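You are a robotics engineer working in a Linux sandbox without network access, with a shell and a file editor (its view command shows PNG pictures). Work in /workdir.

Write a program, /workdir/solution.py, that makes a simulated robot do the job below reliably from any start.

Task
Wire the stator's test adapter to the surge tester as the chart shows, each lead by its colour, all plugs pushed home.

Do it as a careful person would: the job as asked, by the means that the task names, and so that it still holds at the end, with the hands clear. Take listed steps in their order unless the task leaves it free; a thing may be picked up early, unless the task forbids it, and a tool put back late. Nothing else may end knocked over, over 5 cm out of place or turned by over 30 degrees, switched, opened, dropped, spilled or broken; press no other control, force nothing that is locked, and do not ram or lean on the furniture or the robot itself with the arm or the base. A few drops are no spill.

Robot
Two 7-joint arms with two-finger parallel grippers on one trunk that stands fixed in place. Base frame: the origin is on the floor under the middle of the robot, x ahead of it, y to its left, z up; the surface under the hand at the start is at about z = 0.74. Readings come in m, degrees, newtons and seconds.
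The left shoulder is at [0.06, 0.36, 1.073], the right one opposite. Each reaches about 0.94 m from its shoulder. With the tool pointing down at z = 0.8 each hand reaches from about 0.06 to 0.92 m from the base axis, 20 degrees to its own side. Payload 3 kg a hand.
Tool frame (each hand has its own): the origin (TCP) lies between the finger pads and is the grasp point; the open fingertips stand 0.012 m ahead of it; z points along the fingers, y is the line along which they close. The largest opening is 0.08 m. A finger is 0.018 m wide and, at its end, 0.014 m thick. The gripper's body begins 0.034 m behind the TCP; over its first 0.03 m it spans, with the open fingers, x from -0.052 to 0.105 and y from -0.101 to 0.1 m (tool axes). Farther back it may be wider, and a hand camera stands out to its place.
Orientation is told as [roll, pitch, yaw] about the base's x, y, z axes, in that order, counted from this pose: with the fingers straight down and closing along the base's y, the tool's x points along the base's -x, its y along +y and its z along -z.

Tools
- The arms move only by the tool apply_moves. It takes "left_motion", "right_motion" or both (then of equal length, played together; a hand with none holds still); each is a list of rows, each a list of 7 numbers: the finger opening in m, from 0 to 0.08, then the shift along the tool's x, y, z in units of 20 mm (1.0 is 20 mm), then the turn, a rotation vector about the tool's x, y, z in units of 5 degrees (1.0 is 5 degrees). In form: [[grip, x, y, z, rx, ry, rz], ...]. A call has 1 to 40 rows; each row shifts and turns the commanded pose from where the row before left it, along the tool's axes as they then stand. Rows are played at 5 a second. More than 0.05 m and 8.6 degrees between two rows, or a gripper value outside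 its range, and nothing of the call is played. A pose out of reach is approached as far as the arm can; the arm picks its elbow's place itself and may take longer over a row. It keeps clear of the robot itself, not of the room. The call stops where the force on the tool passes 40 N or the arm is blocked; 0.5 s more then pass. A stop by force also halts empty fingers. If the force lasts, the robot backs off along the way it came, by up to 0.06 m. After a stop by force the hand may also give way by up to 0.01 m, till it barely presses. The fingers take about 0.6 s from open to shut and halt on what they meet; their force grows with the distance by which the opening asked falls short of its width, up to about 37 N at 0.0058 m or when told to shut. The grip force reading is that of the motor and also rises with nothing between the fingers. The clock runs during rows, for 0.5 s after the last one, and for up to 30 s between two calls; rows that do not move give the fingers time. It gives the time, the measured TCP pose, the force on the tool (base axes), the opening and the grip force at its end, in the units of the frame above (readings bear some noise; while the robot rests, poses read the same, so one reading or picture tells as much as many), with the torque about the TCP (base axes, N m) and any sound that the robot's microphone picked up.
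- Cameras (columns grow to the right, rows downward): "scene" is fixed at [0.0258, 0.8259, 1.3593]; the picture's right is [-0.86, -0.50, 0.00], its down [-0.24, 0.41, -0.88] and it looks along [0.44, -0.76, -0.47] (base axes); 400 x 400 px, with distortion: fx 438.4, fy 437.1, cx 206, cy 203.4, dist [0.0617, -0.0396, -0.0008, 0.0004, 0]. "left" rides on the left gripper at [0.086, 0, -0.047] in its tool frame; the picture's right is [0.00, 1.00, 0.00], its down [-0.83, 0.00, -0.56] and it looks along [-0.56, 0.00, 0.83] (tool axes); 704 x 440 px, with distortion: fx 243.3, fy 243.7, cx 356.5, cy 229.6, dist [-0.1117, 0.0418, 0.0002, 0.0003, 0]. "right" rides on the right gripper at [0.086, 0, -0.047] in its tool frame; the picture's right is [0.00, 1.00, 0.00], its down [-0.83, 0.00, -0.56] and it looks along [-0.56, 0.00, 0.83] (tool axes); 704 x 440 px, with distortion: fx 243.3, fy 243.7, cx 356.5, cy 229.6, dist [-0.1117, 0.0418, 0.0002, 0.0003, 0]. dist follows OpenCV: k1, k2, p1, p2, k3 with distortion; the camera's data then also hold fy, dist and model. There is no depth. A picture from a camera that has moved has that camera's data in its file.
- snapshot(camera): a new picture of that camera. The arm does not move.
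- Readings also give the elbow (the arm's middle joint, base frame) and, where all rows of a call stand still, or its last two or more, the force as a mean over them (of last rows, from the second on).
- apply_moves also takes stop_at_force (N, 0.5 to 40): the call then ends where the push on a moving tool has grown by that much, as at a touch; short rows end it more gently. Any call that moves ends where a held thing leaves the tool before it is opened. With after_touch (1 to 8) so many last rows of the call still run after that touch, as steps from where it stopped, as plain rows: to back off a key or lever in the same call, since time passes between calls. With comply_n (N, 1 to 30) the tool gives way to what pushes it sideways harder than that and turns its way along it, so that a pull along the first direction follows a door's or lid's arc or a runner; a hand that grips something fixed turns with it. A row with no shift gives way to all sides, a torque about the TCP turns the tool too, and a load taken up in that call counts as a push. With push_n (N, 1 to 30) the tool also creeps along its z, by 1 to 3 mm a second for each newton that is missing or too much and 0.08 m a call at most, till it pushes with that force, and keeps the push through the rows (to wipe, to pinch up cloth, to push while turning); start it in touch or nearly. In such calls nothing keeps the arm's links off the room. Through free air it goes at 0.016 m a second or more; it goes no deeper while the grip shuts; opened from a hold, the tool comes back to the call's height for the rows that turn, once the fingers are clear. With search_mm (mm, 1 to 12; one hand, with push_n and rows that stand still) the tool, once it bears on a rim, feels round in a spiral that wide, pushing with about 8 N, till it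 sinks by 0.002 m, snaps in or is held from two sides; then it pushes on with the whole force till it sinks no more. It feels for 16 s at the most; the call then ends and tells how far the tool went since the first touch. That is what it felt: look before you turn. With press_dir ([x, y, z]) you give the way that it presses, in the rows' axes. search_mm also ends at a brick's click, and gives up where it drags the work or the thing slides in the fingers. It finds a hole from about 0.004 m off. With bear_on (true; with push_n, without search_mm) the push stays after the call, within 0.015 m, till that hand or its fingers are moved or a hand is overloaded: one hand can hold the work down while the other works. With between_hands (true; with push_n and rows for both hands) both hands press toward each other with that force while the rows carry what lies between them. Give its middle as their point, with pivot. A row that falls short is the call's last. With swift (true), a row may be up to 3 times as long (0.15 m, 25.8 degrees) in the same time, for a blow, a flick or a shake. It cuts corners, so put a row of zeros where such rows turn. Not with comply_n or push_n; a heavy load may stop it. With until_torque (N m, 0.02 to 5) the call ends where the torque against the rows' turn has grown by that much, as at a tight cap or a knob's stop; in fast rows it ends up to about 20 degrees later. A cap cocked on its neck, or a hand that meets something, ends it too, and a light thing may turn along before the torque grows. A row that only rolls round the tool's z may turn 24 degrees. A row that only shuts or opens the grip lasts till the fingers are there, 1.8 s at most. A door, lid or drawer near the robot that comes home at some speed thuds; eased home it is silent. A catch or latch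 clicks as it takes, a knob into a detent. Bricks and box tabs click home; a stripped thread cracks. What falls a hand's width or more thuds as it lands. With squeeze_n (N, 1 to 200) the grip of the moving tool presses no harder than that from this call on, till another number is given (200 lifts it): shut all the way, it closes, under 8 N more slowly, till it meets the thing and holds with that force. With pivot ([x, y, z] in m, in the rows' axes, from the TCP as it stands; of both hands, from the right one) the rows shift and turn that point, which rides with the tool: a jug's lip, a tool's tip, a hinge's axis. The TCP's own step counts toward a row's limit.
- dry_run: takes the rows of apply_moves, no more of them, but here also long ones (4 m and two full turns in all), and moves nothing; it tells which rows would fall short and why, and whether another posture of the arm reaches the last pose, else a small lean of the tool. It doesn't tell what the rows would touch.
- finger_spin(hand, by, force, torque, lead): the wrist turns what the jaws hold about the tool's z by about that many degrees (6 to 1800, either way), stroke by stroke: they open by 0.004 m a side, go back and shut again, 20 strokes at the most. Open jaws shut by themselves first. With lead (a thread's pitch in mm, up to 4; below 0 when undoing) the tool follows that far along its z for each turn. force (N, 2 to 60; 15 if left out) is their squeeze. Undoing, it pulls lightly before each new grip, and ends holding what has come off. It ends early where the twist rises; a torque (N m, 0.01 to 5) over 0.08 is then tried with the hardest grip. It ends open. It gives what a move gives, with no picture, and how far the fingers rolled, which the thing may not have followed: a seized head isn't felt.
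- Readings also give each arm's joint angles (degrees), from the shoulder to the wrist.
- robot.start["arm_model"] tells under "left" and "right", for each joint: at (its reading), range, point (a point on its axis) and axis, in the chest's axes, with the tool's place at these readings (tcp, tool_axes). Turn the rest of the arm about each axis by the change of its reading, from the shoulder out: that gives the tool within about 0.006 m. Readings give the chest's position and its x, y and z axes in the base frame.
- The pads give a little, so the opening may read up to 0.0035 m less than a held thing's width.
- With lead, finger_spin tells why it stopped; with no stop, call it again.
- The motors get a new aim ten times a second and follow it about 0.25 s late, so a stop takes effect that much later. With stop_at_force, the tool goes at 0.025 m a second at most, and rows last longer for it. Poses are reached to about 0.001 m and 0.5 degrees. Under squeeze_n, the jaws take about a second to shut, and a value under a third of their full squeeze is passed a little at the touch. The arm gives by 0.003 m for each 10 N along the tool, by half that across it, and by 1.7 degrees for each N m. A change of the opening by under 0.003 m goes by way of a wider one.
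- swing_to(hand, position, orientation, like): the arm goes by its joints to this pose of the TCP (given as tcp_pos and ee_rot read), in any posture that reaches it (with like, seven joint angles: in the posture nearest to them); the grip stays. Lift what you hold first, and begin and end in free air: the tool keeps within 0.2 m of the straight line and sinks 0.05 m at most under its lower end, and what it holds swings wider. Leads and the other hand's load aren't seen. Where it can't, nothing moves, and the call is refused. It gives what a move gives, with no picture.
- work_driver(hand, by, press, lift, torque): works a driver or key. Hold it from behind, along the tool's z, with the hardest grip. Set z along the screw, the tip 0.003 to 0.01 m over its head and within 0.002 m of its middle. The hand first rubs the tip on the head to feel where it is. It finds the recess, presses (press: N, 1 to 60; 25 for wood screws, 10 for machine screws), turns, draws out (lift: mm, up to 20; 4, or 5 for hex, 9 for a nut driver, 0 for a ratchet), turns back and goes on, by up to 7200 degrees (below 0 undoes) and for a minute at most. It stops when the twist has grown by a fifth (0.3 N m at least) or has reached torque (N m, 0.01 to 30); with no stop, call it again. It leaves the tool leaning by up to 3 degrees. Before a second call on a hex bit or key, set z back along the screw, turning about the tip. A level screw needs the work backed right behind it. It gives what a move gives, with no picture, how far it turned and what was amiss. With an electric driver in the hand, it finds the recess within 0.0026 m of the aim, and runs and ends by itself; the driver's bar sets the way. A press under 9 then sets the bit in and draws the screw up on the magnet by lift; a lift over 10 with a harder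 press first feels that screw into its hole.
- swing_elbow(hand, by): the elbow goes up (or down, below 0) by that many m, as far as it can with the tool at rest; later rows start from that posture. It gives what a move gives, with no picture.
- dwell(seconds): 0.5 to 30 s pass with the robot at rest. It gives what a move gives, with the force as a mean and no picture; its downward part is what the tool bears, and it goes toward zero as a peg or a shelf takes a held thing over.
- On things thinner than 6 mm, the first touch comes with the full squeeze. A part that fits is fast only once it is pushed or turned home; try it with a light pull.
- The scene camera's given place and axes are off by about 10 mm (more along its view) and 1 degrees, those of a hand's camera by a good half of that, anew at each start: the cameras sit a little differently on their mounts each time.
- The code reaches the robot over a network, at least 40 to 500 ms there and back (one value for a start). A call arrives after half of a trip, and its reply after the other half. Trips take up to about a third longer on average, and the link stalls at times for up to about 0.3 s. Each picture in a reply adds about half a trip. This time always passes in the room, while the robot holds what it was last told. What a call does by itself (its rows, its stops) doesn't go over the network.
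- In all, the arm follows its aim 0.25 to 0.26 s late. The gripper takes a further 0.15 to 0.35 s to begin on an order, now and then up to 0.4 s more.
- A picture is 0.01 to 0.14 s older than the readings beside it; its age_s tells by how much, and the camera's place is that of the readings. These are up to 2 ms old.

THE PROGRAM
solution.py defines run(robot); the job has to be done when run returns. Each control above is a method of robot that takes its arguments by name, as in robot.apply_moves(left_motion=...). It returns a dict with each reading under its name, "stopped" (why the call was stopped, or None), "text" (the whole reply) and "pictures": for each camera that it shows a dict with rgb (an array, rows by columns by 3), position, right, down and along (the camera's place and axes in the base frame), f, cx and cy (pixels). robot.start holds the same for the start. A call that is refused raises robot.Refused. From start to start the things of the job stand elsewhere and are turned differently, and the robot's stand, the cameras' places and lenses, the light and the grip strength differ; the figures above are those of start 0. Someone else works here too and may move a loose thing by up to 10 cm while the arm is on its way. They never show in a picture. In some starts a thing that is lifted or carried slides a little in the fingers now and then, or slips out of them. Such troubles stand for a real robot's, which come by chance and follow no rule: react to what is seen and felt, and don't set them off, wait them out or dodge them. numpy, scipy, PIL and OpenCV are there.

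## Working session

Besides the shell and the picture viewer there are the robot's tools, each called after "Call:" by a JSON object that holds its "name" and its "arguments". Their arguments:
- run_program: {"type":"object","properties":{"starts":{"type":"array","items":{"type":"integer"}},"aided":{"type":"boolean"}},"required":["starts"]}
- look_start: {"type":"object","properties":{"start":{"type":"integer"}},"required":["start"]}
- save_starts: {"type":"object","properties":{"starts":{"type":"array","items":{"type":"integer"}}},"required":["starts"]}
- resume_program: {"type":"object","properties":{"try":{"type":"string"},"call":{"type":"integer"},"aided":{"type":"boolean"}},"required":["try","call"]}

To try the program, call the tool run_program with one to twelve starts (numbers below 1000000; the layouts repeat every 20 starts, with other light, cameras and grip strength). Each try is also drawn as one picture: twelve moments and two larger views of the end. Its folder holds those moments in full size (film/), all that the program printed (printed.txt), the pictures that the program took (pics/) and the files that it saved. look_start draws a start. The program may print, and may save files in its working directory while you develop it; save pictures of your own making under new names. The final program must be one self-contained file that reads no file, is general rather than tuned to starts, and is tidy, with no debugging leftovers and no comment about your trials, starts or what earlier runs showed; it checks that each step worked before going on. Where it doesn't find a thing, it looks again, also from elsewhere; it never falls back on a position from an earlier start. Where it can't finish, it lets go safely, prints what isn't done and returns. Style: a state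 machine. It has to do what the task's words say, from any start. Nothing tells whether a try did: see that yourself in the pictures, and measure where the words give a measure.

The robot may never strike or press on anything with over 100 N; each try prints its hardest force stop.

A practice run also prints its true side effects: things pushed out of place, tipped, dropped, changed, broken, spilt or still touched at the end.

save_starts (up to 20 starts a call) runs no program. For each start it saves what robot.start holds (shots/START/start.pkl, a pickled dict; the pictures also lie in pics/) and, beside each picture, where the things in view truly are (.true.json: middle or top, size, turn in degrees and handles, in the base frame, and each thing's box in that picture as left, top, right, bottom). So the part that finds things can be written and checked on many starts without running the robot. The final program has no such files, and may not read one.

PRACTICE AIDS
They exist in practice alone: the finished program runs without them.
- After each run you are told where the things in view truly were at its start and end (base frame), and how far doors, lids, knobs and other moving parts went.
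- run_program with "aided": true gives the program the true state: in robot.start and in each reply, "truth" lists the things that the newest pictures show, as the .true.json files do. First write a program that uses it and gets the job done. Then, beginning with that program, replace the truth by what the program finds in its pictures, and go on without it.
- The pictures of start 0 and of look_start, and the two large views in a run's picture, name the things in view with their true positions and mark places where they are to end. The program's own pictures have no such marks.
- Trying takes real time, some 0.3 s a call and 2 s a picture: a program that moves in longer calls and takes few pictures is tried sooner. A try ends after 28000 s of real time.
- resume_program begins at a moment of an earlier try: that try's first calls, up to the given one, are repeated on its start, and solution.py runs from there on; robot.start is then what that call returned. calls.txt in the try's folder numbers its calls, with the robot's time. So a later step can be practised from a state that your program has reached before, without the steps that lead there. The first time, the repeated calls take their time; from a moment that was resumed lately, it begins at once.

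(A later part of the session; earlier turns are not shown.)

View /workdir/m_scene.png

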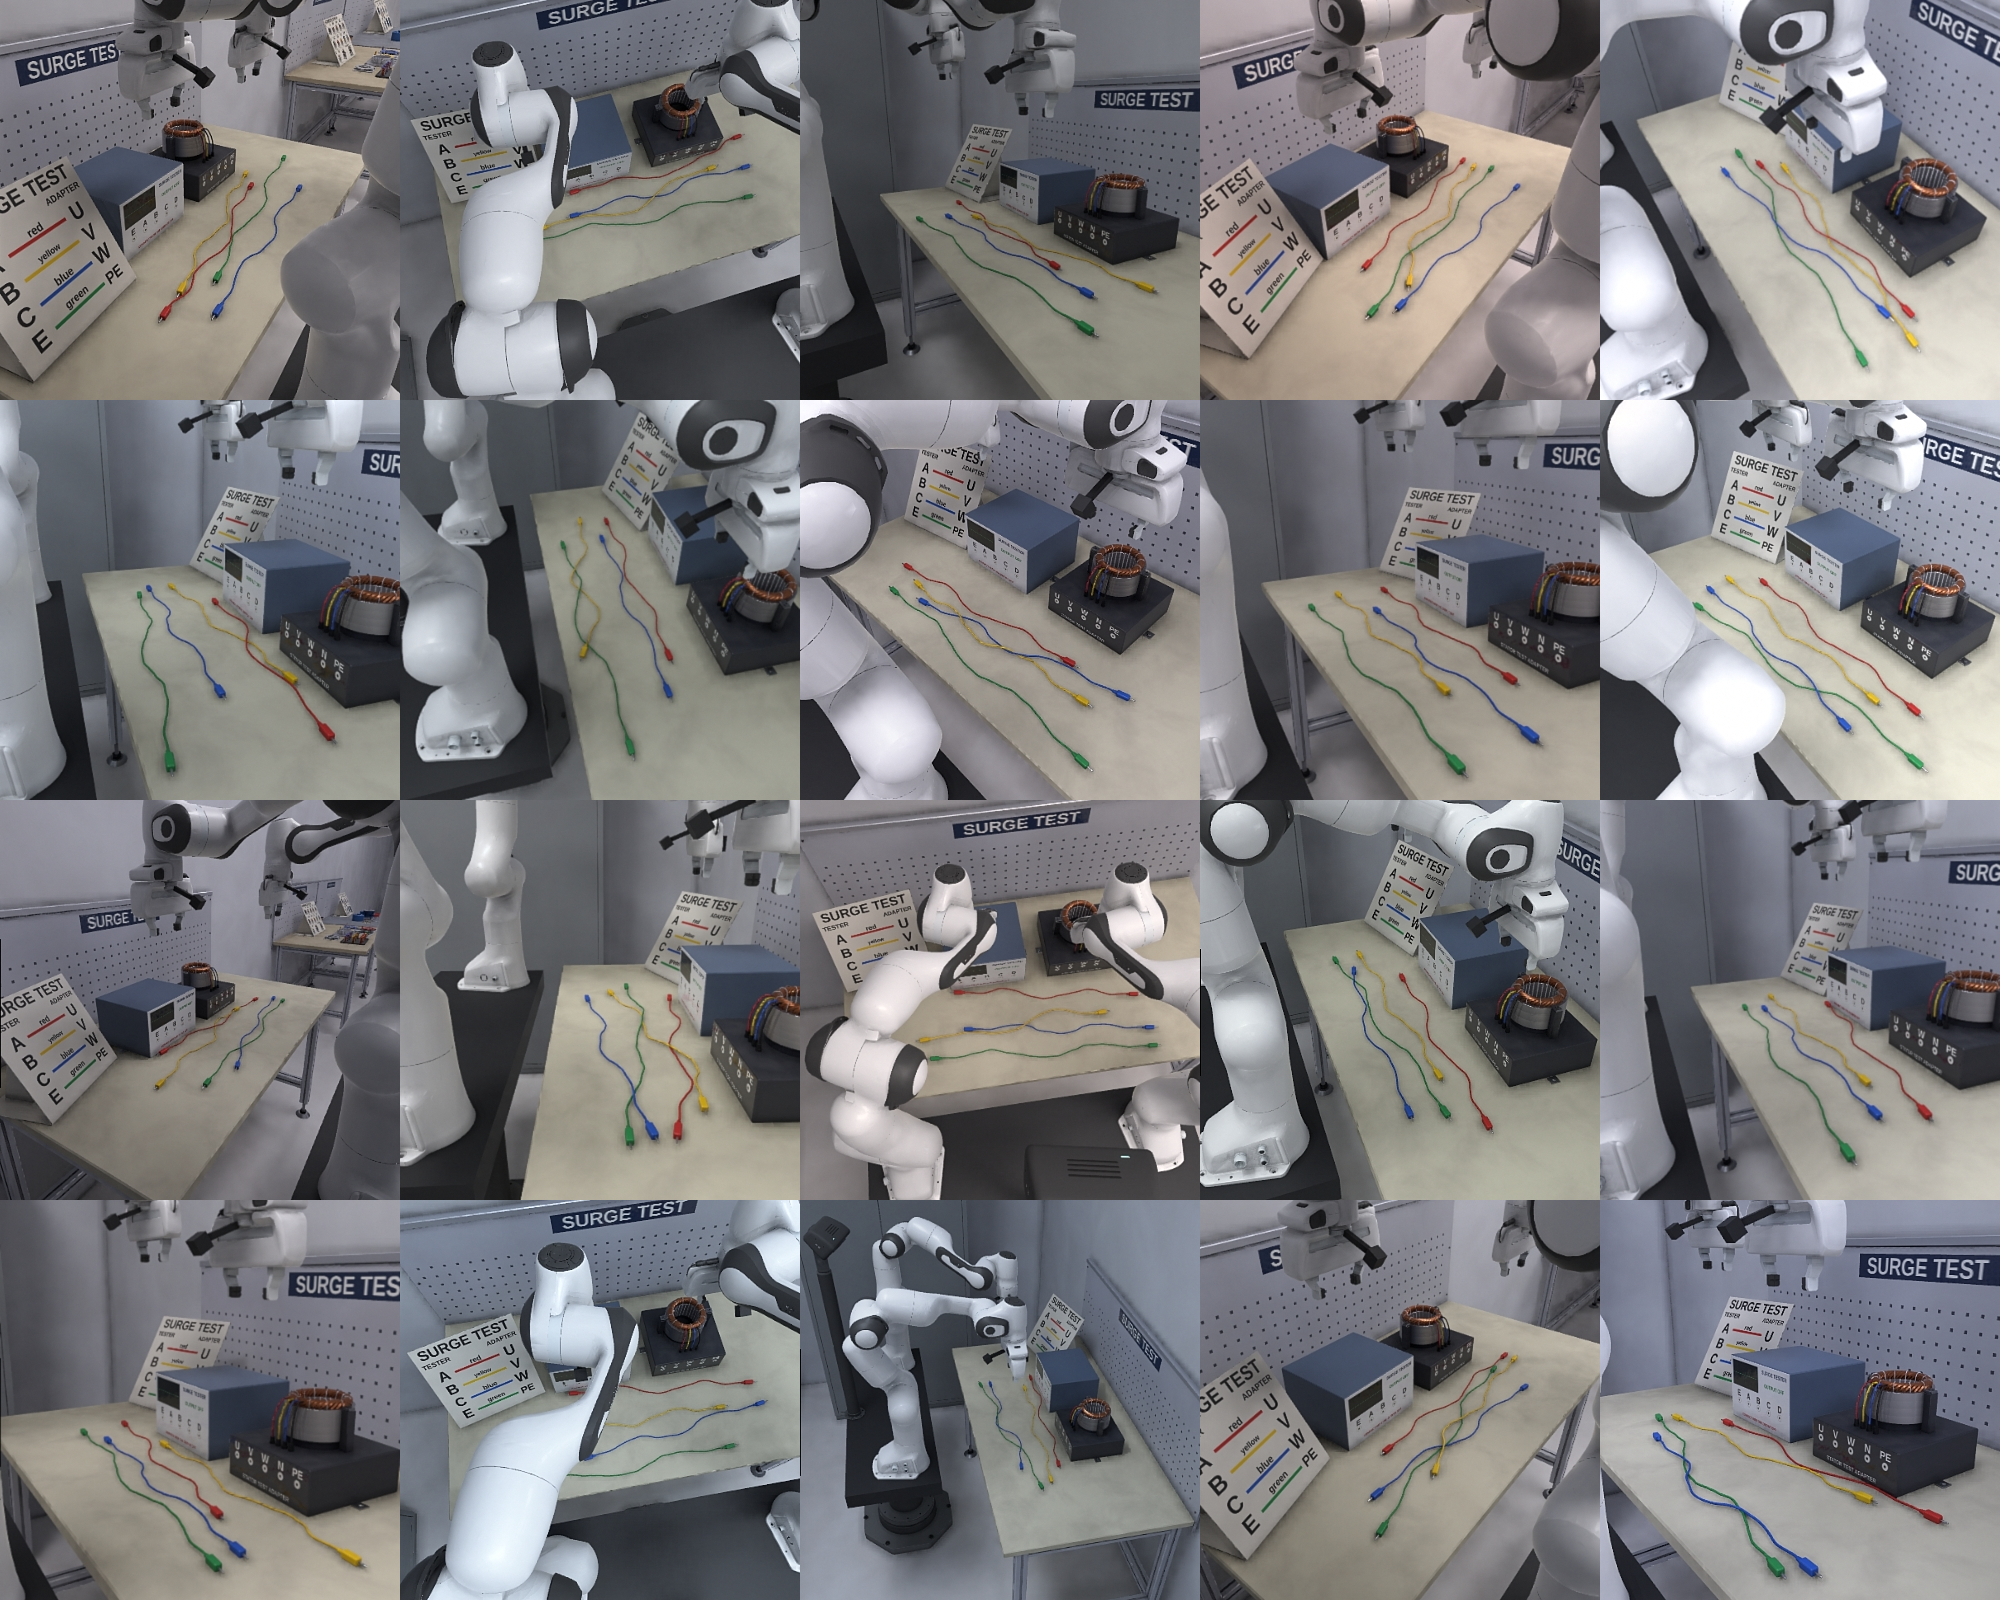

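View /workdir/m_left0.png

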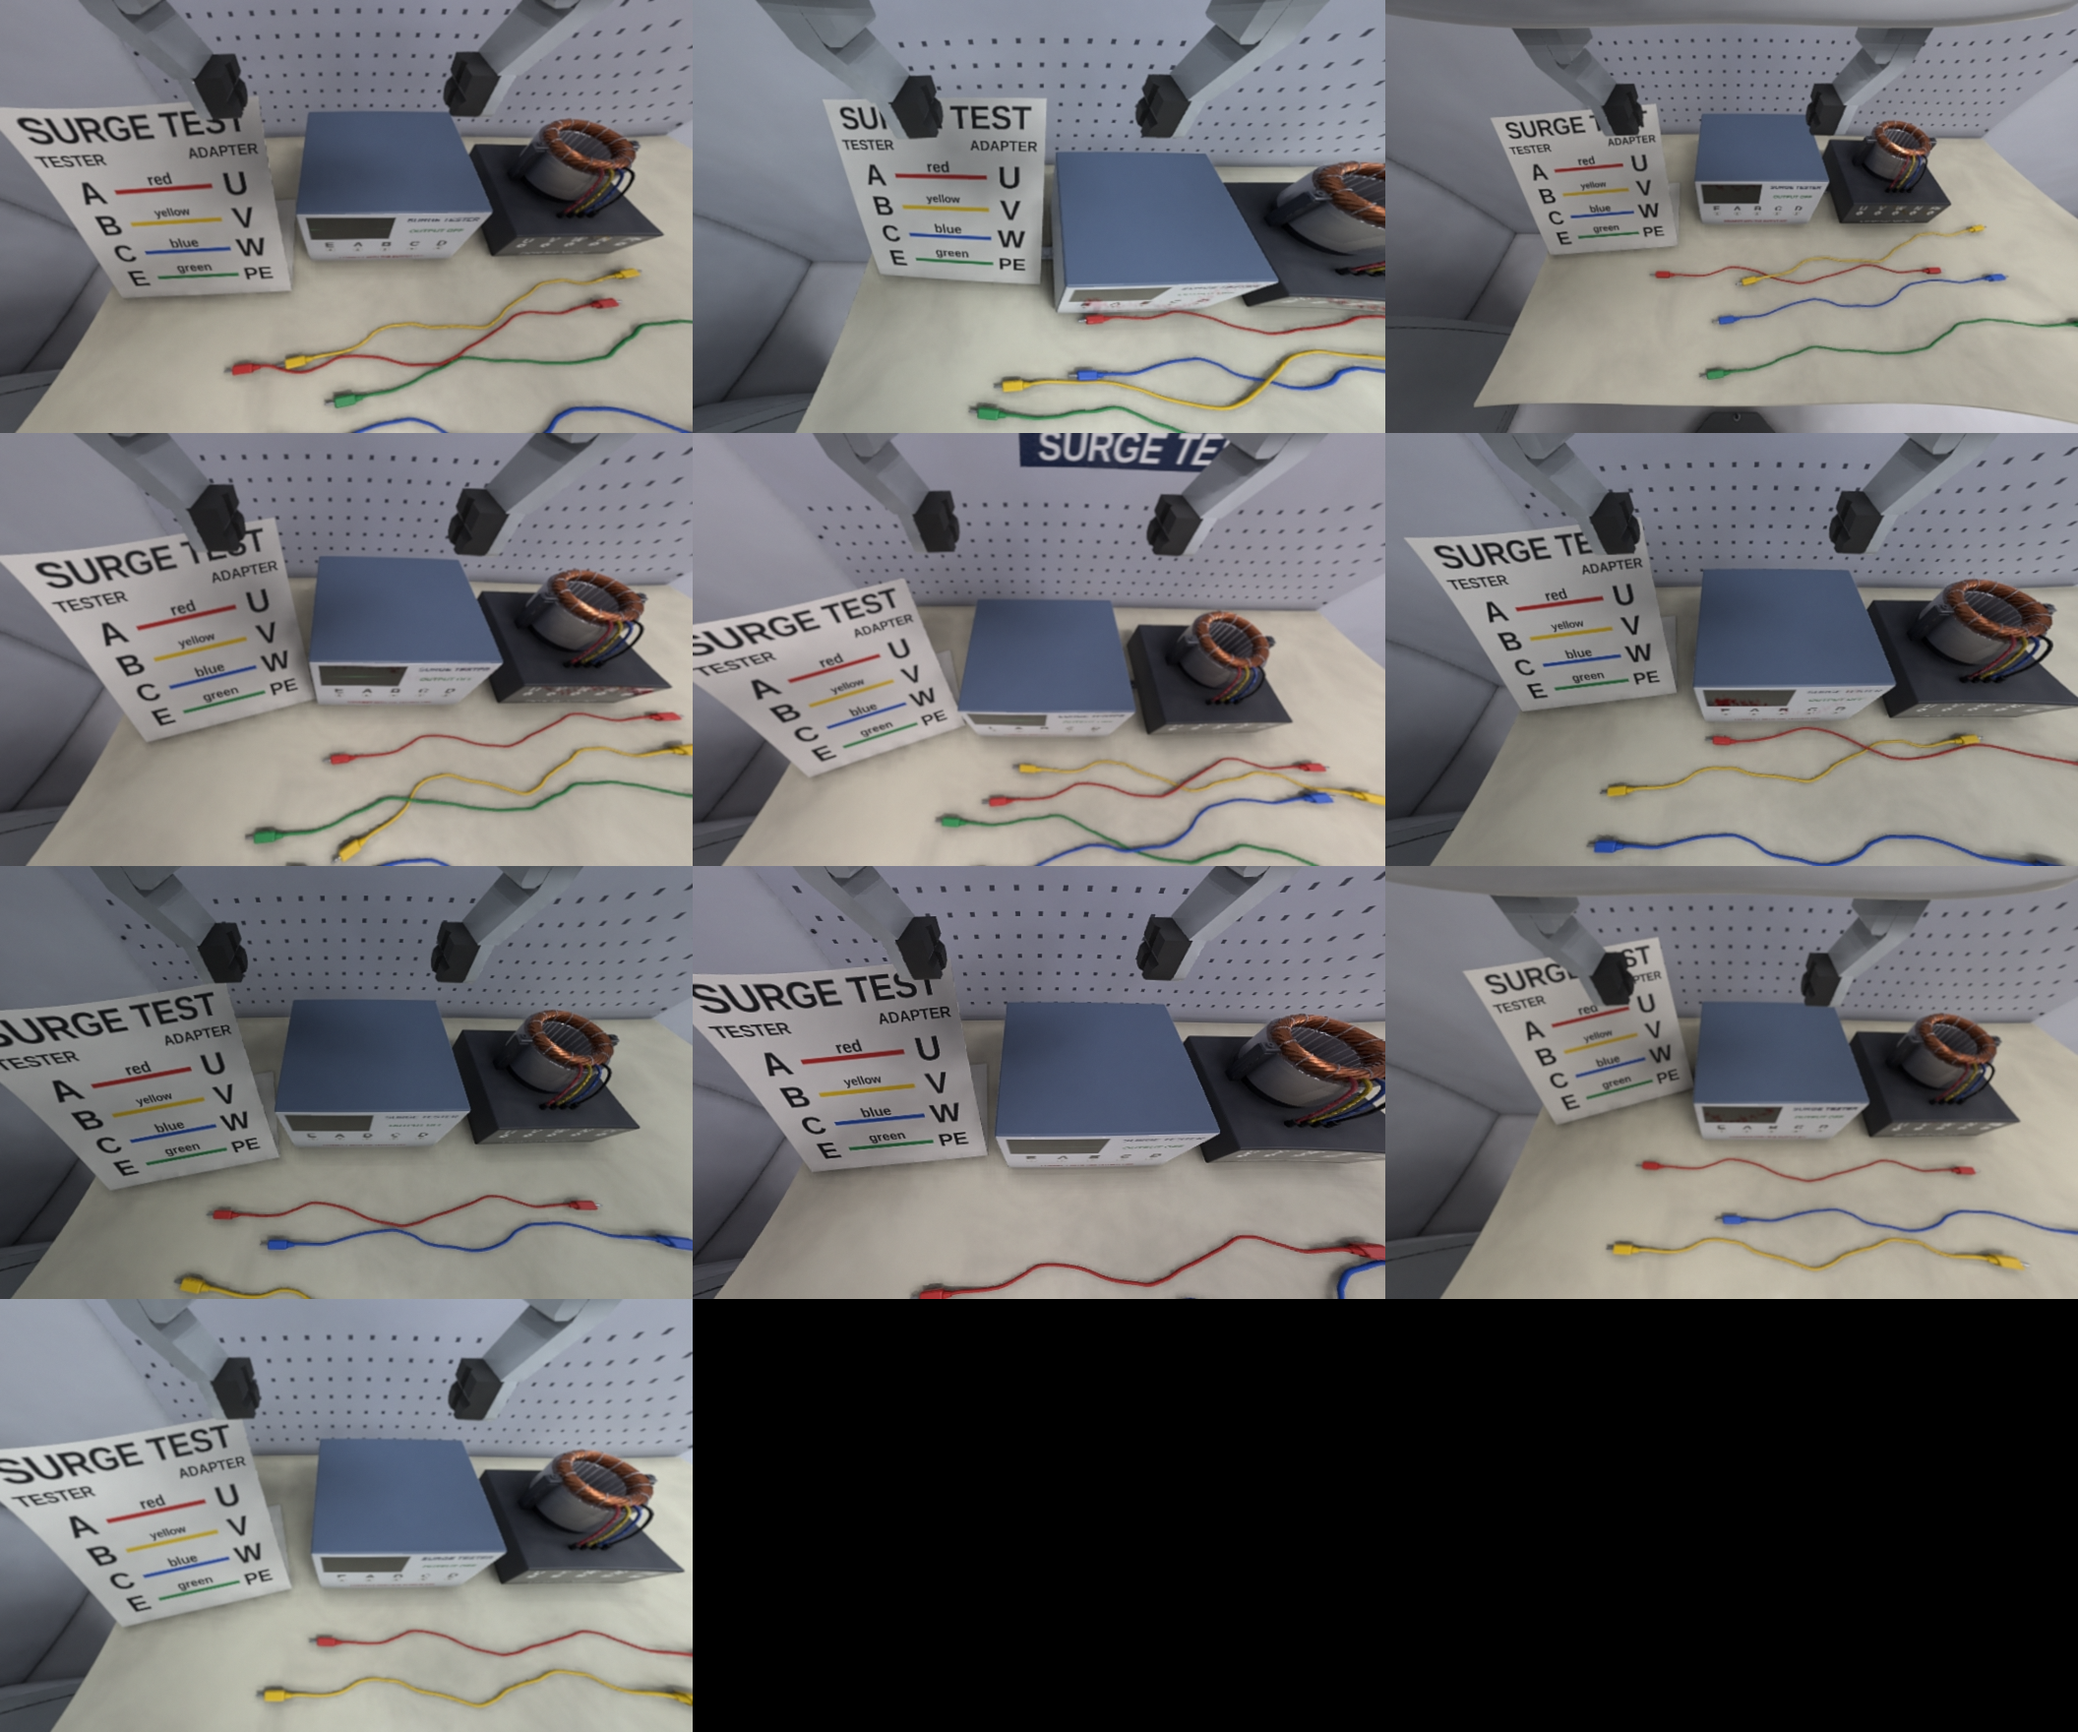

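View /workdir/m_left1.png

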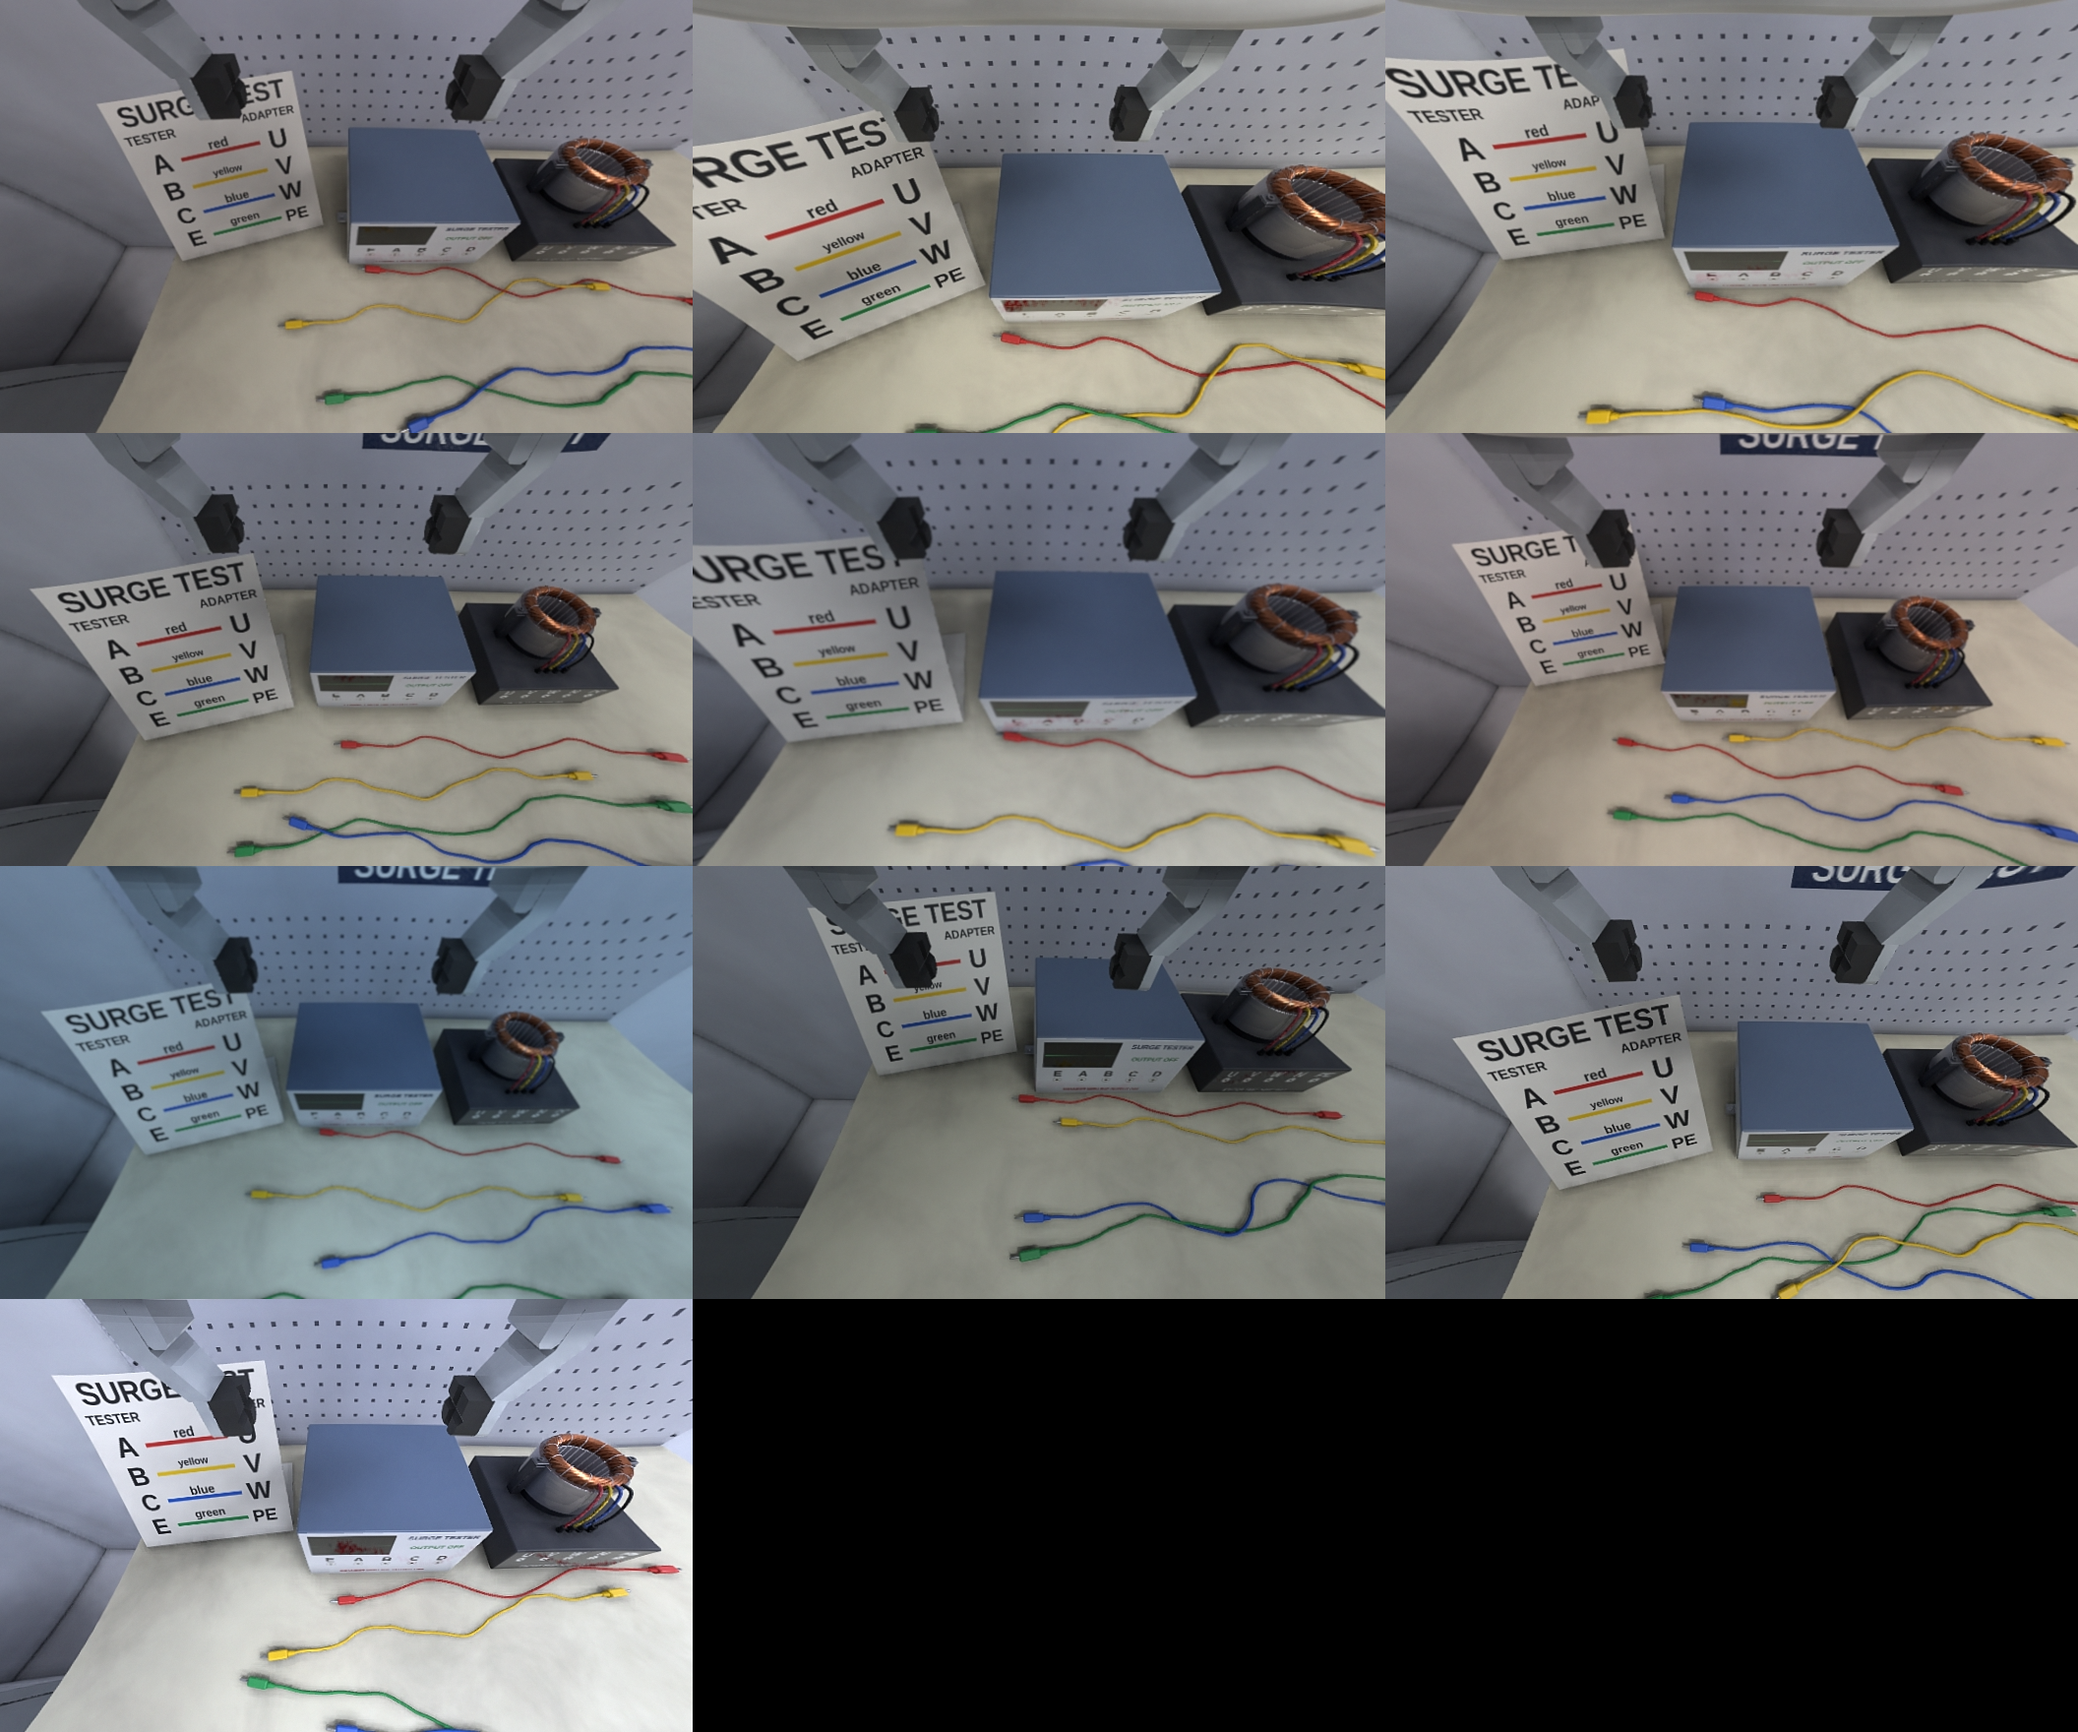

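```bash
cd /workdir; python3 -c "
import json,pickle,numpy as np
for i in range(20):
    seen={}
    for c in ['scene','left','right']:
        for t in json.load(open(f'shots/{i}/pics/000_{c}.true.json'))['things']:
            seen[(t['name'],tuple(t['centre']))]=t
    d=pickle.load(open(f'shots/{i}/start.pkl','rb'))
    print(i,'L',d['left_tcp_pos'],d['left_ee_rot'],'R',d['right_tcp_pos'],d['chest position'],'f',d['pictures']['left']['f'],d['pictures']['right']['f'], d['pictures']['left']['model'],d['arm_model']['left']['point'][0], d['pictures']['left']['rgb'].shape)
    print('   ',' '.join(f\"{k[0][:1] if 'plug' in k[0] else k[0]}{list(k[1])}\" for k in sorted(seen) if 'lead' not in k[0]))
"

```

```text
0 L [0.5071, 0.1325, 1.1128] [0.0, 0.0, 0.0] R [0.5178, -0.2944, 1.0866] [0.0001, 0.0, 1.0729] f 243.3 243.3 radial [0.06, 0.36, 0.0] (440, 704, 3)
    b[0.326, 0.226, 0.746] b[0.362, -0.376, 0.746] g[0.375, 0.135, 0.746] g[0.485, -0.57, 0.746] r[0.412, 0.285, 0.746] r[0.496, -0.313, 0.746] wiring chart[0.617, 0.377, 0.873] y[0.423, 0.208, 0.746] y[0.547, -0.384, 0.746]
1 L [0.6395, 0.2758, 1.1217] [0.0, 0.0, 0.0] R [0.6037, -0.2116, 1.1466] [0.0002, 0.0001, 1.0729] f 243.3 243.3 radial [0.06, 0.36, 0.0] (440, 704, 3)
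    b[0.544, 0.204, 0.746] b[0.545, -0.4, 0.746] g[0.443, -0.365, 0.746] g[0.498, 0.347, 0.746] r[0.623, 0.183, 0.746] r[0.661, -0.42, 0.746] wiring chart[0.786, 0.416, 0.873] y[0.531, 0.314, 0.746] y[0.575, -0.289, 0.746]
2 L [0.4841, 0.0327, 1.1823] [0.0, 0.0, 0.0] R [0.5083, -0.4078, 1.0983] [-0.0, -0.0, 1.0732] f 243.3 243.3 radial [0.06, 0.36, 0.0] (440, 704, 3)
    b[0.467, 0.035, 0.746] b[0.543, -0.564, 0.746] g[0.376, 0.054, 0.746] g[0.464, -0.655, 0.746] r[0.557, 0.171, 0.746] r[0.559, -0.433, 0.746] y[0.544, -0.011, 0.747] y[0.666, -0.603, 0.746]
3 L [0.5666, 0.2014, 1.1245] [0.0, 0.0, 0.0] R [0.4996, -0.2602, 1.118] [0.0001, 0.0002, 1.0732] f 243.3 243.3 radial [0.06, 0.36, 0.0] (440, 704, 3)
    b[0.391, -0.345, 0.746] b[0.398, 0.259, 0.746] g[0.437, 0.309, 0.746] g[0.508, -0.401, 0.746] r[0.542, 0.205, 0.746] r[0.613, -0.395, 0.746] wiring chart[0.694, 0.42, 0.873] y[0.423, 0.189, 0.746] y[0.562, -0.38, 0.746]
4 L [0.569, -0.0235, 1.1894] [0.0, 0.0, 0.0] R [0.4045, -0.3889, 1.1709] [-0.0001, 0.0001, 1.0728] f 243.3 243.3 radial [0.06, 0.36, 0.0] (440, 704, 3)
    b[0.371, 0.071, 0.746] b[0.479, -0.525, 0.746] g[0.375, -0.583, 0.746] g[0.439, 0.124, 0.746] r[0.471, 0.047, 0.746] r[0.524, -0.551, 0.746] y[0.487, -0.605, 0.746] y[0.526, -0.003, 0.746]
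5 L [0.5566, 0.1463, 1.1273] [0.0, 0.0, 0.0] R [0.5141, -0.3024, 1.1242] [-0.0, -0.0, 1.073] f 243.3 243.3 radial [0.06, 0.36, 0.0] (440, 704, 3)
    b[0.399, -0.276, 0.746] b[0.403, 0.327, 0.746] g[0.267, -0.429, 0.746] g[0.365, 0.279, 0.746] r[0.515, -0.438, 0.746] r[0.551, 0.165, 0.746] wiring chart[0.711, 0.411, 0.873] y[0.471, 0.327, 0.746] y[0.545, -0.272, 0.746]
6 L [0.5476, 0.1065, 1.1346] [0.0, 0.0, 0.0] R [0.5183, -0.3826, 1.1164] [0.0, -0.0001, 1.0729] f 243.3 243.3 radial [0.06, 0.36, 0.0] (440, 704, 3)
    b[0.431, 0.207, 0.746] b[0.443, -0.397, 0.746] g[0.3, 0.203, 0.746] g[0.324, -0.501, 0.746] r[0.469, 0.302, 0.746] r[0.479, -0.302, 0.746] wiring chart[0.627, 0.386, 0.873] y[0.279, -0.245, 0.746] y[0.38, 0.324, 0.746]
7 L [0.6371, 0.0973, 1.1081] [-0.1, 0.0, 0.0] R [0.5366, -0.404, 1.1615] [-0.0001, -0.0002, 1.073] f 243.3 243.3 radial [0.06, 0.36, 0.0] (440, 704, 3)
    b[0.405, 0.072, 0.746] b[0.538, -0.511, 0.746] g[0.348, -0.543, 0.746] g[0.373, 0.171, 0.746] r[0.467, 0.237, 0.746] r[0.527, -0.364, 0.746] wiring chart[0.732, 0.339, 0.873] y[0.441, 0.146, 0.746] y[0.462, -0.455, 0.746]
8 L [0.573, 0.1018, 1.1439] [0.0, 0.0, 0.0] R [0.545, -0.3314, 1.1282] [0.0001, -0.0, 1.0729] f 243.3 243.3 radial [0.06, 0.36, 0.0] (440, 704, 3)
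    b[0.483, -0.515, 0.746] b[0.494, 0.089, 0.746] g[0.351, -0.523, 0.746] g[0.352, 0.191, 0.746] r[0.566, -0.365, 0.746] r[0.581, 0.239, 0.746] y[0.44, -0.341, 0.746] y[0.449, 0.263, 0.746]
9 L [0.5525, 0.1482, 1.1373] [0.0, 0.0, 0.0] R [0.4643, -0.2351, 1.1782] [0.0001, 0.0001, 1.073] f 243.3 243.3 radial [0.06, 0.36, 0.0] (440, 704, 3)
    b[0.337, -0.361, 0.746] b[0.348, 0.242, 0.746] g[0.283, 0.192, 0.746] g[0.388, -0.506, 0.746] r[0.482, -0.422, 0.746] r[0.495, 0.182, 0.746] wiring chart[0.638, 0.415, 0.873] y[0.42, 0.256, 0.746] y[0.434, -0.347, 0.746]
10 L [0.5924, 0.2041, 1.1523] [0.0, 0.0, 0.0] R [0.4951, -0.274, 1.1442] [0.0, 0.0, 1.073] f 243.3 243.3 radial [0.06, 0.36, 0.0] (440, 704, 3)
    b[0.433, 0.096, 0.746] b[0.547, -0.498, 0.746] g[0.465, 0.218, 0.746] g[0.502, -0.491, 0.746] r[0.611, -0.446, 0.746] r[0.673, 0.149, 0.746] y[0.571, 0.291, 0.746] y[0.631, -0.3, 0.747]
11 L [0.6117, 0.1516, 1.1005] [0.0, 0.0, 0.0] R [0.5541, -0.3804, 1.1244] [-0.0001, 0.0001, 1.0732] f 243.3 243.3 radial [0.06, 0.36, 0.0] (440, 704, 3)
    b[0.318, 0.19, 0.746] b[0.419, -0.405, 0.746] g[0.382, -0.417, 0.746] g[0.443, 0.292, 0.746] r[0.459, -0.407, 0.746] r[0.56, 0.184, 0.746] wiring chart[0.673, 0.405, 0.873] y[0.389, 0.235, 0.746] y[0.519, -0.339, 0.746]
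12 L [0.5737, 0.1302, 1.0803] [0.0, 0.0, 0.0] R [0.4839, -0.2545, 1.121] [-0.0001, -0.0, 1.073] f 243.3 243.3 radial [0.06, 0.36, 0.0] (440, 704, 3)
    b[0.348, -0.446, 0.746] b[0.43, 0.153, 0.746] g[0.286, -0.439, 0.746] g[0.346, 0.272, 0.746] r[0.475, -0.425, 0.746] r[0.57, 0.172, 0.746] wiring chart[0.745, 0.411, 0.873] y[0.415, 0.301, 0.746] y[0.426, -0.303, 0.746]
13 L [0.514, 0.1499, 1.1742] [0.0, 0.0, 0.0] R [0.5649, -0.3722, 1.0973] [-0.0001, 0.0, 1.0729] f 243.3 243.3 radial [0.06, 0.36, 0.0] (440, 704, 3)
    b[0.344, -0.386, 0.746] b[0.386, 0.217, 0.747] g[0.348, 0.297, 0.746] g[0.417, -0.411, 0.746] r[0.487, -0.47, 0.746] r[0.511, 0.133, 0.746] y[0.428, 0.306, 0.746] y[0.449, -0.298, 0.746]
14 L [0.6218, 0.1342, 1.1132] [0.0, 0.0, 0.0] R [0.5574, -0.259, 1.1565] [-0.0, -0.0, 1.073] f 243.3 243.3 radial [0.06, 0.36, 0.0] (440, 704, 3)
    b[0.442, 0.207, 0.746] b[0.451, -0.397, 0.746] g[0.36, -0.471, 0.746] g[0.393, 0.242, 0.746] r[0.527, -0.428, 0.746] r[0.626, 0.167, 0.746] wiring chart[0.724, 0.414, 0.873] y[0.491, -0.293, 0.746] y[0.495, 0.311, 0.746]
15 L [0.5401, 0.0953, 1.1738] [0.0, 0.0, 0.0] R [0.5053, -0.321, 1.1128] [-0.0001, 0.0001, 1.073] f 243.3 243.3 radial [0.06, 0.36, 0.0] (440, 704, 3)
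    b[0.419, -0.424, 0.746] b[0.448, 0.179, 0.746] g[0.369, -0.438, 0.746] g[0.421, 0.275, 0.746] r[0.459, -0.302, 0.746] r[0.54, 0.296, 0.746] y[0.545, -0.522, 0.746] y[0.551, 0.082, 0.746]
16 L [0.4818, 0.2016, 1.1825] [0.0, 0.0, 0.0] R [0.5712, -0.1576, 1.1745] [-0.0002, 0.0001, 1.0731] f 243.3 243.3 radial [0.06, 0.36, 0.0] (440, 704, 3)
    b[0.341, 0.223, 0.746] b[0.423, -0.376, 0.746] g[0.274, 0.48, 0.746] g[0.298, -0.234, 0.746] r[0.504, -0.364, 0.746] r[0.572, 0.237, 0.746] y[0.433, -0.244, 0.746] y[0.447, 0.359, 0.746]
17 L [0.5435, 0.1042, 1.1017] [0.0, 0.0, 0.0] R [0.4601, -0.3884, 1.152] [0.0, 0.0, 1.0731] f 243.3 243.3 radial [0.06, 0.36, 0.0] (440, 704, 3)
    b[0.467, 0.098, 0.746] b[0.483, -0.476, 0.746] g[0.42, 0.103, 0.746] g[0.533, -0.593, 0.746] r[0.631, -0.491, 0.746] r[0.669, 0.112, 0.746] y[0.579, -0.568, 0.746] y[0.62, 0.035, 0.746]
18 L [0.6046, 0.2599, 1.1762] [0.0, 0.0, 0.0] R [0.5248, -0.3004, 1.0813] [0.0, 0.0, 1.073] f 243.3 243.3 radial [0.06, 0.36, 0.0] (440, 704, 3)
    b[0.425, -0.284, 0.746] b[0.488, 0.311, 0.746] g[0.416, 0.376, 0.746] g[0.547, -0.321, 0.746] r[0.562, -0.42, 0.746] r[0.563, 0.184, 0.746] wiring chart[0.703, 0.462, 0.873] y[0.429, 0.171, 0.747] y[0.526, -0.42, 0.746]
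19 L [0.5266, 0.1341, 1.1184] [0.0, 0.0, 0.0] R [0.418, -0.3064, 1.1104] [0.0001, -0.0, 1.073] f 243.3 243.3 radial [0.06, 0.36, 0.0] (440, 704, 3)
    b[0.339, -0.463, 0.746] b[0.36, 0.134, 0.746] g[0.303, -0.438, 0.746] g[0.416, 0.264, 0.746] r[0.536, 0.131, 0.746] r[0.58, -0.471, 0.746] wiring chart[0.747, 0.394, 0.873] y[0.452, 0.238, 0.746] y[0.536, -0.36, 0.746]
```

```bash
cd /workdir; python3 -c "
import pickle
for i in range(0,20,3):
    d=pickle.load(open(f'shots/{i}/start.pkl','rb'))
    for c in ['left','right']:
        p=d['pictures'][c]; print(i,c,p['f'],p['fy'],p['cx'],p['cy'],p['dist'],p['position']-d[c+'_tcp_pos'],p['along'])
"
mkdir -p dev; cat > dev/base.py <<'EOF'
import numpy as np, cv2, time, pickle
from scipy.spatial.transform import Rotation as Rot
R0=np.diag([-1.,1,-1])
def rot(rpy): return Rot.from_euler('xyz',rpy,degrees=True).as_matrix()@R0
def ori(yaw,tilt): return rot([0,-tilt,yaw])
class B:
    def __init__(s,robot):
        s.r=robot; s.last=robot.start; s.grip={h:robot.start[h+'_finger_gap'] for h in('left','right')}
        s.grip={h:min(.08,g) for h,g in s.grip.items()}; s.log=[]
    def pose(s,h): return np.array(s.last[h+'_tcp_pos']),rot(s.last[h+'_ee_rot'])
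    def rows(s,h,p,R,n=None,step=.03,turn=7):
        p0,Ra=s.pose(h); p=np.array(p,float)
        rv=Rot.from_matrix(Ra.T@R).as_rotvec()
        if n is None: n=int(max(1,np.ceil(np.linalg.norm(p-p0)/step),np.ceil(np.degrees(np.linalg.norm(rv))/turn)))
        out=[];Rc=Ra
        for i in range(n):
            out.append([s.grip[h],*(Rc.T@(p-p0)/n/.02),*(np.degrees(rv)/n/5)]); Rc=Rc@Rot.from_rotvec(rv/n).as_matrix()
        return [[float(x) for x in r] for r in out]
    def do(s,h,rows,**k):
        t=time.time(); s.last=s.r.apply_moves(**{h+'_motion':rows},**k); s.show(h,time.time()-t); return s.last
    def show(s,h,dt=0):
        l=s.last; print(h,l['clock'],l[h+'_tcp_pos'],l[h+'_ee_rot'],'F',l[h+'_ft_force'],'T',l[h+'_wrist_torque'],'gap',l[h+'_finger_gap'],l[h+'_grip_force'],'stop',l['stopped'],'%.1fs'%dt)
    def go(s,h,p,R,n=None,step=.03,**k): return s.do(h,s.rows(h,p,R,n,step),**k)
    def jaw(s,h,g,**k):
        s.grip[h]=g; return s.do(h,[[g,0,0,0,0,0,0]]*2,**k)
    def snap(s,c,name):
        t=time.time(); r=s.r.snapshot(camera=c); p=r['pictures'][c]
        cv2.imwrite(name+'.png',p['rgb'][...,::-1]); print('snap',name,'%.1fs'%(time.time()-t))
        s.log.append((name,c,dict(p),{k:v for k,v in r.items() if k not in('pictures',)})); pickle.dump(s.log,open('log.pkl','wb'))
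        return p
EOF
cat dev/base.py > solution.py; cat >> solution.py <<'EOF'
def run(robot):
    b=B(robot)
    r=b.go('left',[.45,.10,.95],ori(0,20)); print(r['text']); print({k:type(v) for k,v in r.items()}, r['pictures'].keys())
    b.snap('left','l1')
    b.go('right',[.45,-.29,.95],ori(0,20)); b.snap('right','r1')
    b.go('left',[.50,.10,.85],ori(0,30)); b.snap('left','l2')
    b.go('right',[.50,-.29,.85],ori(0,30)); b.snap('right','r2')
    b.snap('scene','s1')
    b.go('left',[.54,.10,.80],ori(0,20)); b.snap('left','l3')
    b.go('right',[.54,-.29,.80],ori(0,20)); b.snap('right','r3')
    b.go('right',[.50,-.29,.90],ori(0,0))
    b.go('left',[.412,.285,.85],ori(98,0)); b.snap('left','l4');print(b.last['text'])
    b.go('left',[.412,.285,.78],ori(98,10)); b.snap('left','l5')
    b.snap('scene','s2')
EOF
```

```text
0 left 243.3 243.7 356.5 229.6 [-0.1117  0.0418  0.0002  0.0003  0.    ] [-0.0857 -0.0004  0.0479] [ 5.633e-01 -4.000e-04 -8.262e-01]
0 right 243.3 243.7 356.5 229.6 [-0.1117  0.0418  0.0002  0.0003  0.    ] [-8.61e-02 -1.00e-04  4.73e-02] [ 5.631e-01 -3.000e-04 -8.264e-01]
3 left 243.3 243.7 356.5 229.6 [-0.1117  0.0418  0.0002  0.0003  0.    ] [-0.0857 -0.0002  0.0478] [ 0.5623  0.0014 -0.8269]
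3 right 243.3 243.7 356.5 229.6 [-0.1117  0.0418  0.0002  0.0003  0.    ] [-0.0856 -0.0004  0.0475] [ 0.5624  0.0014 -0.8269]
6 left 243.3 243.7 356.5 229.6 [-0.1117  0.0418  0.0002  0.0003  0.    ] [-0.0859  0.0003  0.0477] [ 0.5624  0.0013 -0.8269]
6 right 243.3 243.7 356.5 229.6 [-0.1117  0.0418  0.0002  0.0003  0.    ] [-0.0857  0.0004  0.0476] [ 0.5624  0.0013 -0.8269]
9 left 243.3 243.7 356.5 229.6 [-0.1117  0.0418  0.0002  0.0003  0.    ] [-0.0862  0.0003  0.0477] [ 5.633e-01  3.000e-04 -8.262e-01]
9 right 243.3 243.7 356.5 229.6 [-0.1117  0.0418  0.0002  0.0003  0.    ] [-0.0833  0.0004  0.0432] [ 0.5633 -0.     -0.8263]
12 left 243.3 243.7 356.5 229.6 [-0.1117  0.0418  0.0002  0.0003  0.    ] [-8.58e-02  1.00e-04  4.76e-02] [ 5.615e-01  7.000e-04 -8.275e-01]
12 right 243.3 243.7 356.5 229.6 [-0.1117  0.0418  0.0002  0.0003  0.    ] [-0.0855 -0.0002  0.0473] [ 5.612e-01  7.000e-04 -8.277e-01]
15 left 243.3 243.7 356.5 229.6 [-0.1117  0.0418  0.0002  0.0003  0.    ] [-0.0862 -0.0004  0.048 ] [ 5.625e-01 -5.000e-04 -8.268e-01]
15 right 243.3 243.7 356.5 229.6 [-0.1117  0.0418  0.0002  0.0003  0.    ] [-8.59e-02 -1.00e-04  4.71e-02] [ 5.624e-01 -3.000e-04 -8.268e-01]
18 left 243.3 243.7 356.5 229.6 [-0.1117  0.0418  0.0002  0.0003  0.    ] [-0.0857 -0.0001  0.0478] [ 5.612e-01 -6.000e-04 -8.277e-01]
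18 right 243.3 243.7 356.5 229.6 [-0.1117  0.0418  0.0002  0.0003  0.    ] [-0.0844 -0.0004  0.0455] [ 5.606e-01 -6.000e-04 -8.280e-01]
```

Call:
{"name": "run_program", "arguments": {"starts": [0], "aided": true}}

```text
start 0: the program ran to its end; ended at 21 s after 19 calls; force stops 0; side effects: none; picture: runs/002_start0/film.png
truly, at the start (base frame, m): red test lead middle [0.443, -0.015, 0.742]; red plug middle [0.412, 0.285, 0.746], turned 58.0 degrees; red plug middle [0.496, -0.313, 0.746], turned 99.0 degrees; yellow test lead middle [0.487, -0.087, 0.743]; yellow plug middle [0.423, 0.208, 0.746], turned 157.0 degrees; yellow plug middle [0.547, -0.384, 0.746], turned -103.0 degrees; blue test lead middle [0.347, -0.075, 0.743]; blue plug middle [0.326, 0.226, 0.746], turned -36.0 degrees; blue plug middle [0.362, -0.376, 0.746], turned -139.0 degrees; green test lead middle [0.433, -0.217, 0.742]; green plug middle [0.375, 0.135, 0.746], turned -116.0 degrees; green plug middle [0.485, -0.57, 0.746], turned -146.0 degrees; wiring chart middle [0.617, 0.377, 0.873], turned -87.0 degrees
truly, at the end (base frame, m): red test lead middle [0.443, -0.015, 0.742]; red plug middle [0.412, 0.285, 0.746], turned 58.0 degrees; red plug middle [0.496, -0.313, 0.746], turned 99.0 degrees; yellow test lead middle [0.487, -0.087, 0.743]; yellow plug middle [0.423, 0.208, 0.746], turned 157.0 degrees; yellow plug middle [0.547, -0.384, 0.746], turned -103.0 degrees; blue test lead middle [0.347, -0.075, 0.743]; blue plug middle [0.326, 0.226, 0.746], turned -36.0 degrees; blue plug middle [0.362, -0.376, 0.746], turned -139.0 degrees; green test lead middle [0.433, -0.217, 0.742]; green plug middle [0.375, 0.135, 0.746], turned -116.0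 degrees; green plug middle [0.485, -0.57, 0.746], turned -146.0 degrees; wiring chart middle [0.617, 0.377, 0.873], turned -87.0 degrees
ass 'float'>, 'left_grip_force': <class 'float'>, 'left_joint angles': <class 'list'>, 'left_elbow': <class 'list'>, 'right_tcp_pos': <class 'list'>, 'right_ee_rot': <class 'list'>, 'right_ft_force': <class 'list'>, 'right_wrist_torque': <class 'list'>, 'right_finger_gap': <class 'float'>, 'right_grip_force': <class 'float'>, 'right_joint angles': <class 'list'>, 'right_elbow': <class 'list'>, "left joints allow a turn about the tool's z of": <class 'list'>, 'chest position': <class 'list'>, 'chest axes': <class 'list'>, 'truth': <class 'list'>, 'pictures': <class 'dict'>} dict_keys([])
snap l1 1.5s
right 4.0 [0.4491, -0.2904, 0.9498] [0.1, -19.8, -0.2] F [0.1, 0.1, -0.3] T [0.01, 0.04, 0.02] gap 0.0802 0.0 stop None 1.0s
snap r1 1.2s
left 5.7 [0.5022, 0.0993, 0.85] [-0.2, -30.2, 0.1] F [-0.6, -0.4, -0.3] T [0.01, 0.0, 0.03] gap 0.0799 0.0 stop None 0.7s
snap l2 1.1s
right 8.5 [0.5025, -0.2884, 0.8518] [0.0, -30.5, -0.1] F [0.0, 0.2, 0.0] T [-0.01, -0.01, 0.0] gap 0.0802 0.1 stop None 1.3s
snap r2 1.1s
snap s1 0.6s
left 10.3 [0.539, 0.0982, 0.7998] [0.0, -19.5, -0.1] F [0.0, 0.4, 0.0] T [0.0, -0.03, -0.04] gap 0.0799 0.0 stop None 0.7s
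snap l3 1.0s
right 11.9 [0.5387, -0.2912, 0.7985] [0.0, -19.9, 0.1] F [-1.7, -0.2, -0.3] T [-0.03, -0.02, -0.03] gap 0.0802 0.0 stop None 0.7s
snap r3 1.1s
right 14.6 [0.5274, -0.2913, 0.8231] [0.1, -15.3, 0.2] F [0.9, 0.3, 0.5] T [0.05, 0.03, 0.0] gap 0.0802 0.0 stop None 1.2s
left 18.3 [0.411, 0.2852, 0.8489] [-0.2, -0.2, 98.0] F [0.6, 1.2, 0.7] T [0.02, 0.0, -0.02] gap 0.0799 0.1 stop None 2.3s
snap l4 1.3s
clock: 18.3
left_tcp_pos: [0.411, 0.2852, 0.8489]
left_ee_rot: [-0.2, -0.2, 98.0]
left_ft_force: [0.6, 1.2, 0.7]
left_wrist_torque: [0.02, 0.0, -0.02]
left_finger_gap: 0.0799
left_grip_force: 0.1
left_joint angles: [-6.8, -2.8, 19.5, 163.7, 2.1, 18.8, 108.7]
left_elbow: [0.1252, 0.3376, 1.3931]
right_tcp_pos: [0.5273, -0.2913, 0.8232]
right_ee_rot: [0.1, -15.3, 0.3]
right_ft_force: [0.5, -0.8, -0.2]
right_wrist_torque: [0.0, -0.02, -0.02]
right_finger_gap: 0.0802
right_grip_force: 0.1
right_joint angles: [-126.6, -40.2, 121.5, 128.6, -105.0, -32.9, 119.3]
right_elbow: [0.2599, -0.2132, 1.2864]
left joints allow a turn about the tool's z of: [320.0, -10.0]
chest position: [0.0002, -0.0001, 1.0729]
chest axes: [[1.0, 0.0, -0.0001], [0.0, 1.0, 0.0001], [0.0001, -0.0001, 1.0]]
left 20.6 [0.4112, 0.2858, 0.7811] [0.2, -9.9, 97.8] F [0.2, 0.4, 0.4] T [0.05, 0.0, -0.02] gap 0.0799 0.1 stop None 1.3s
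snap l5 1.4s
snap s2 0.7s
```

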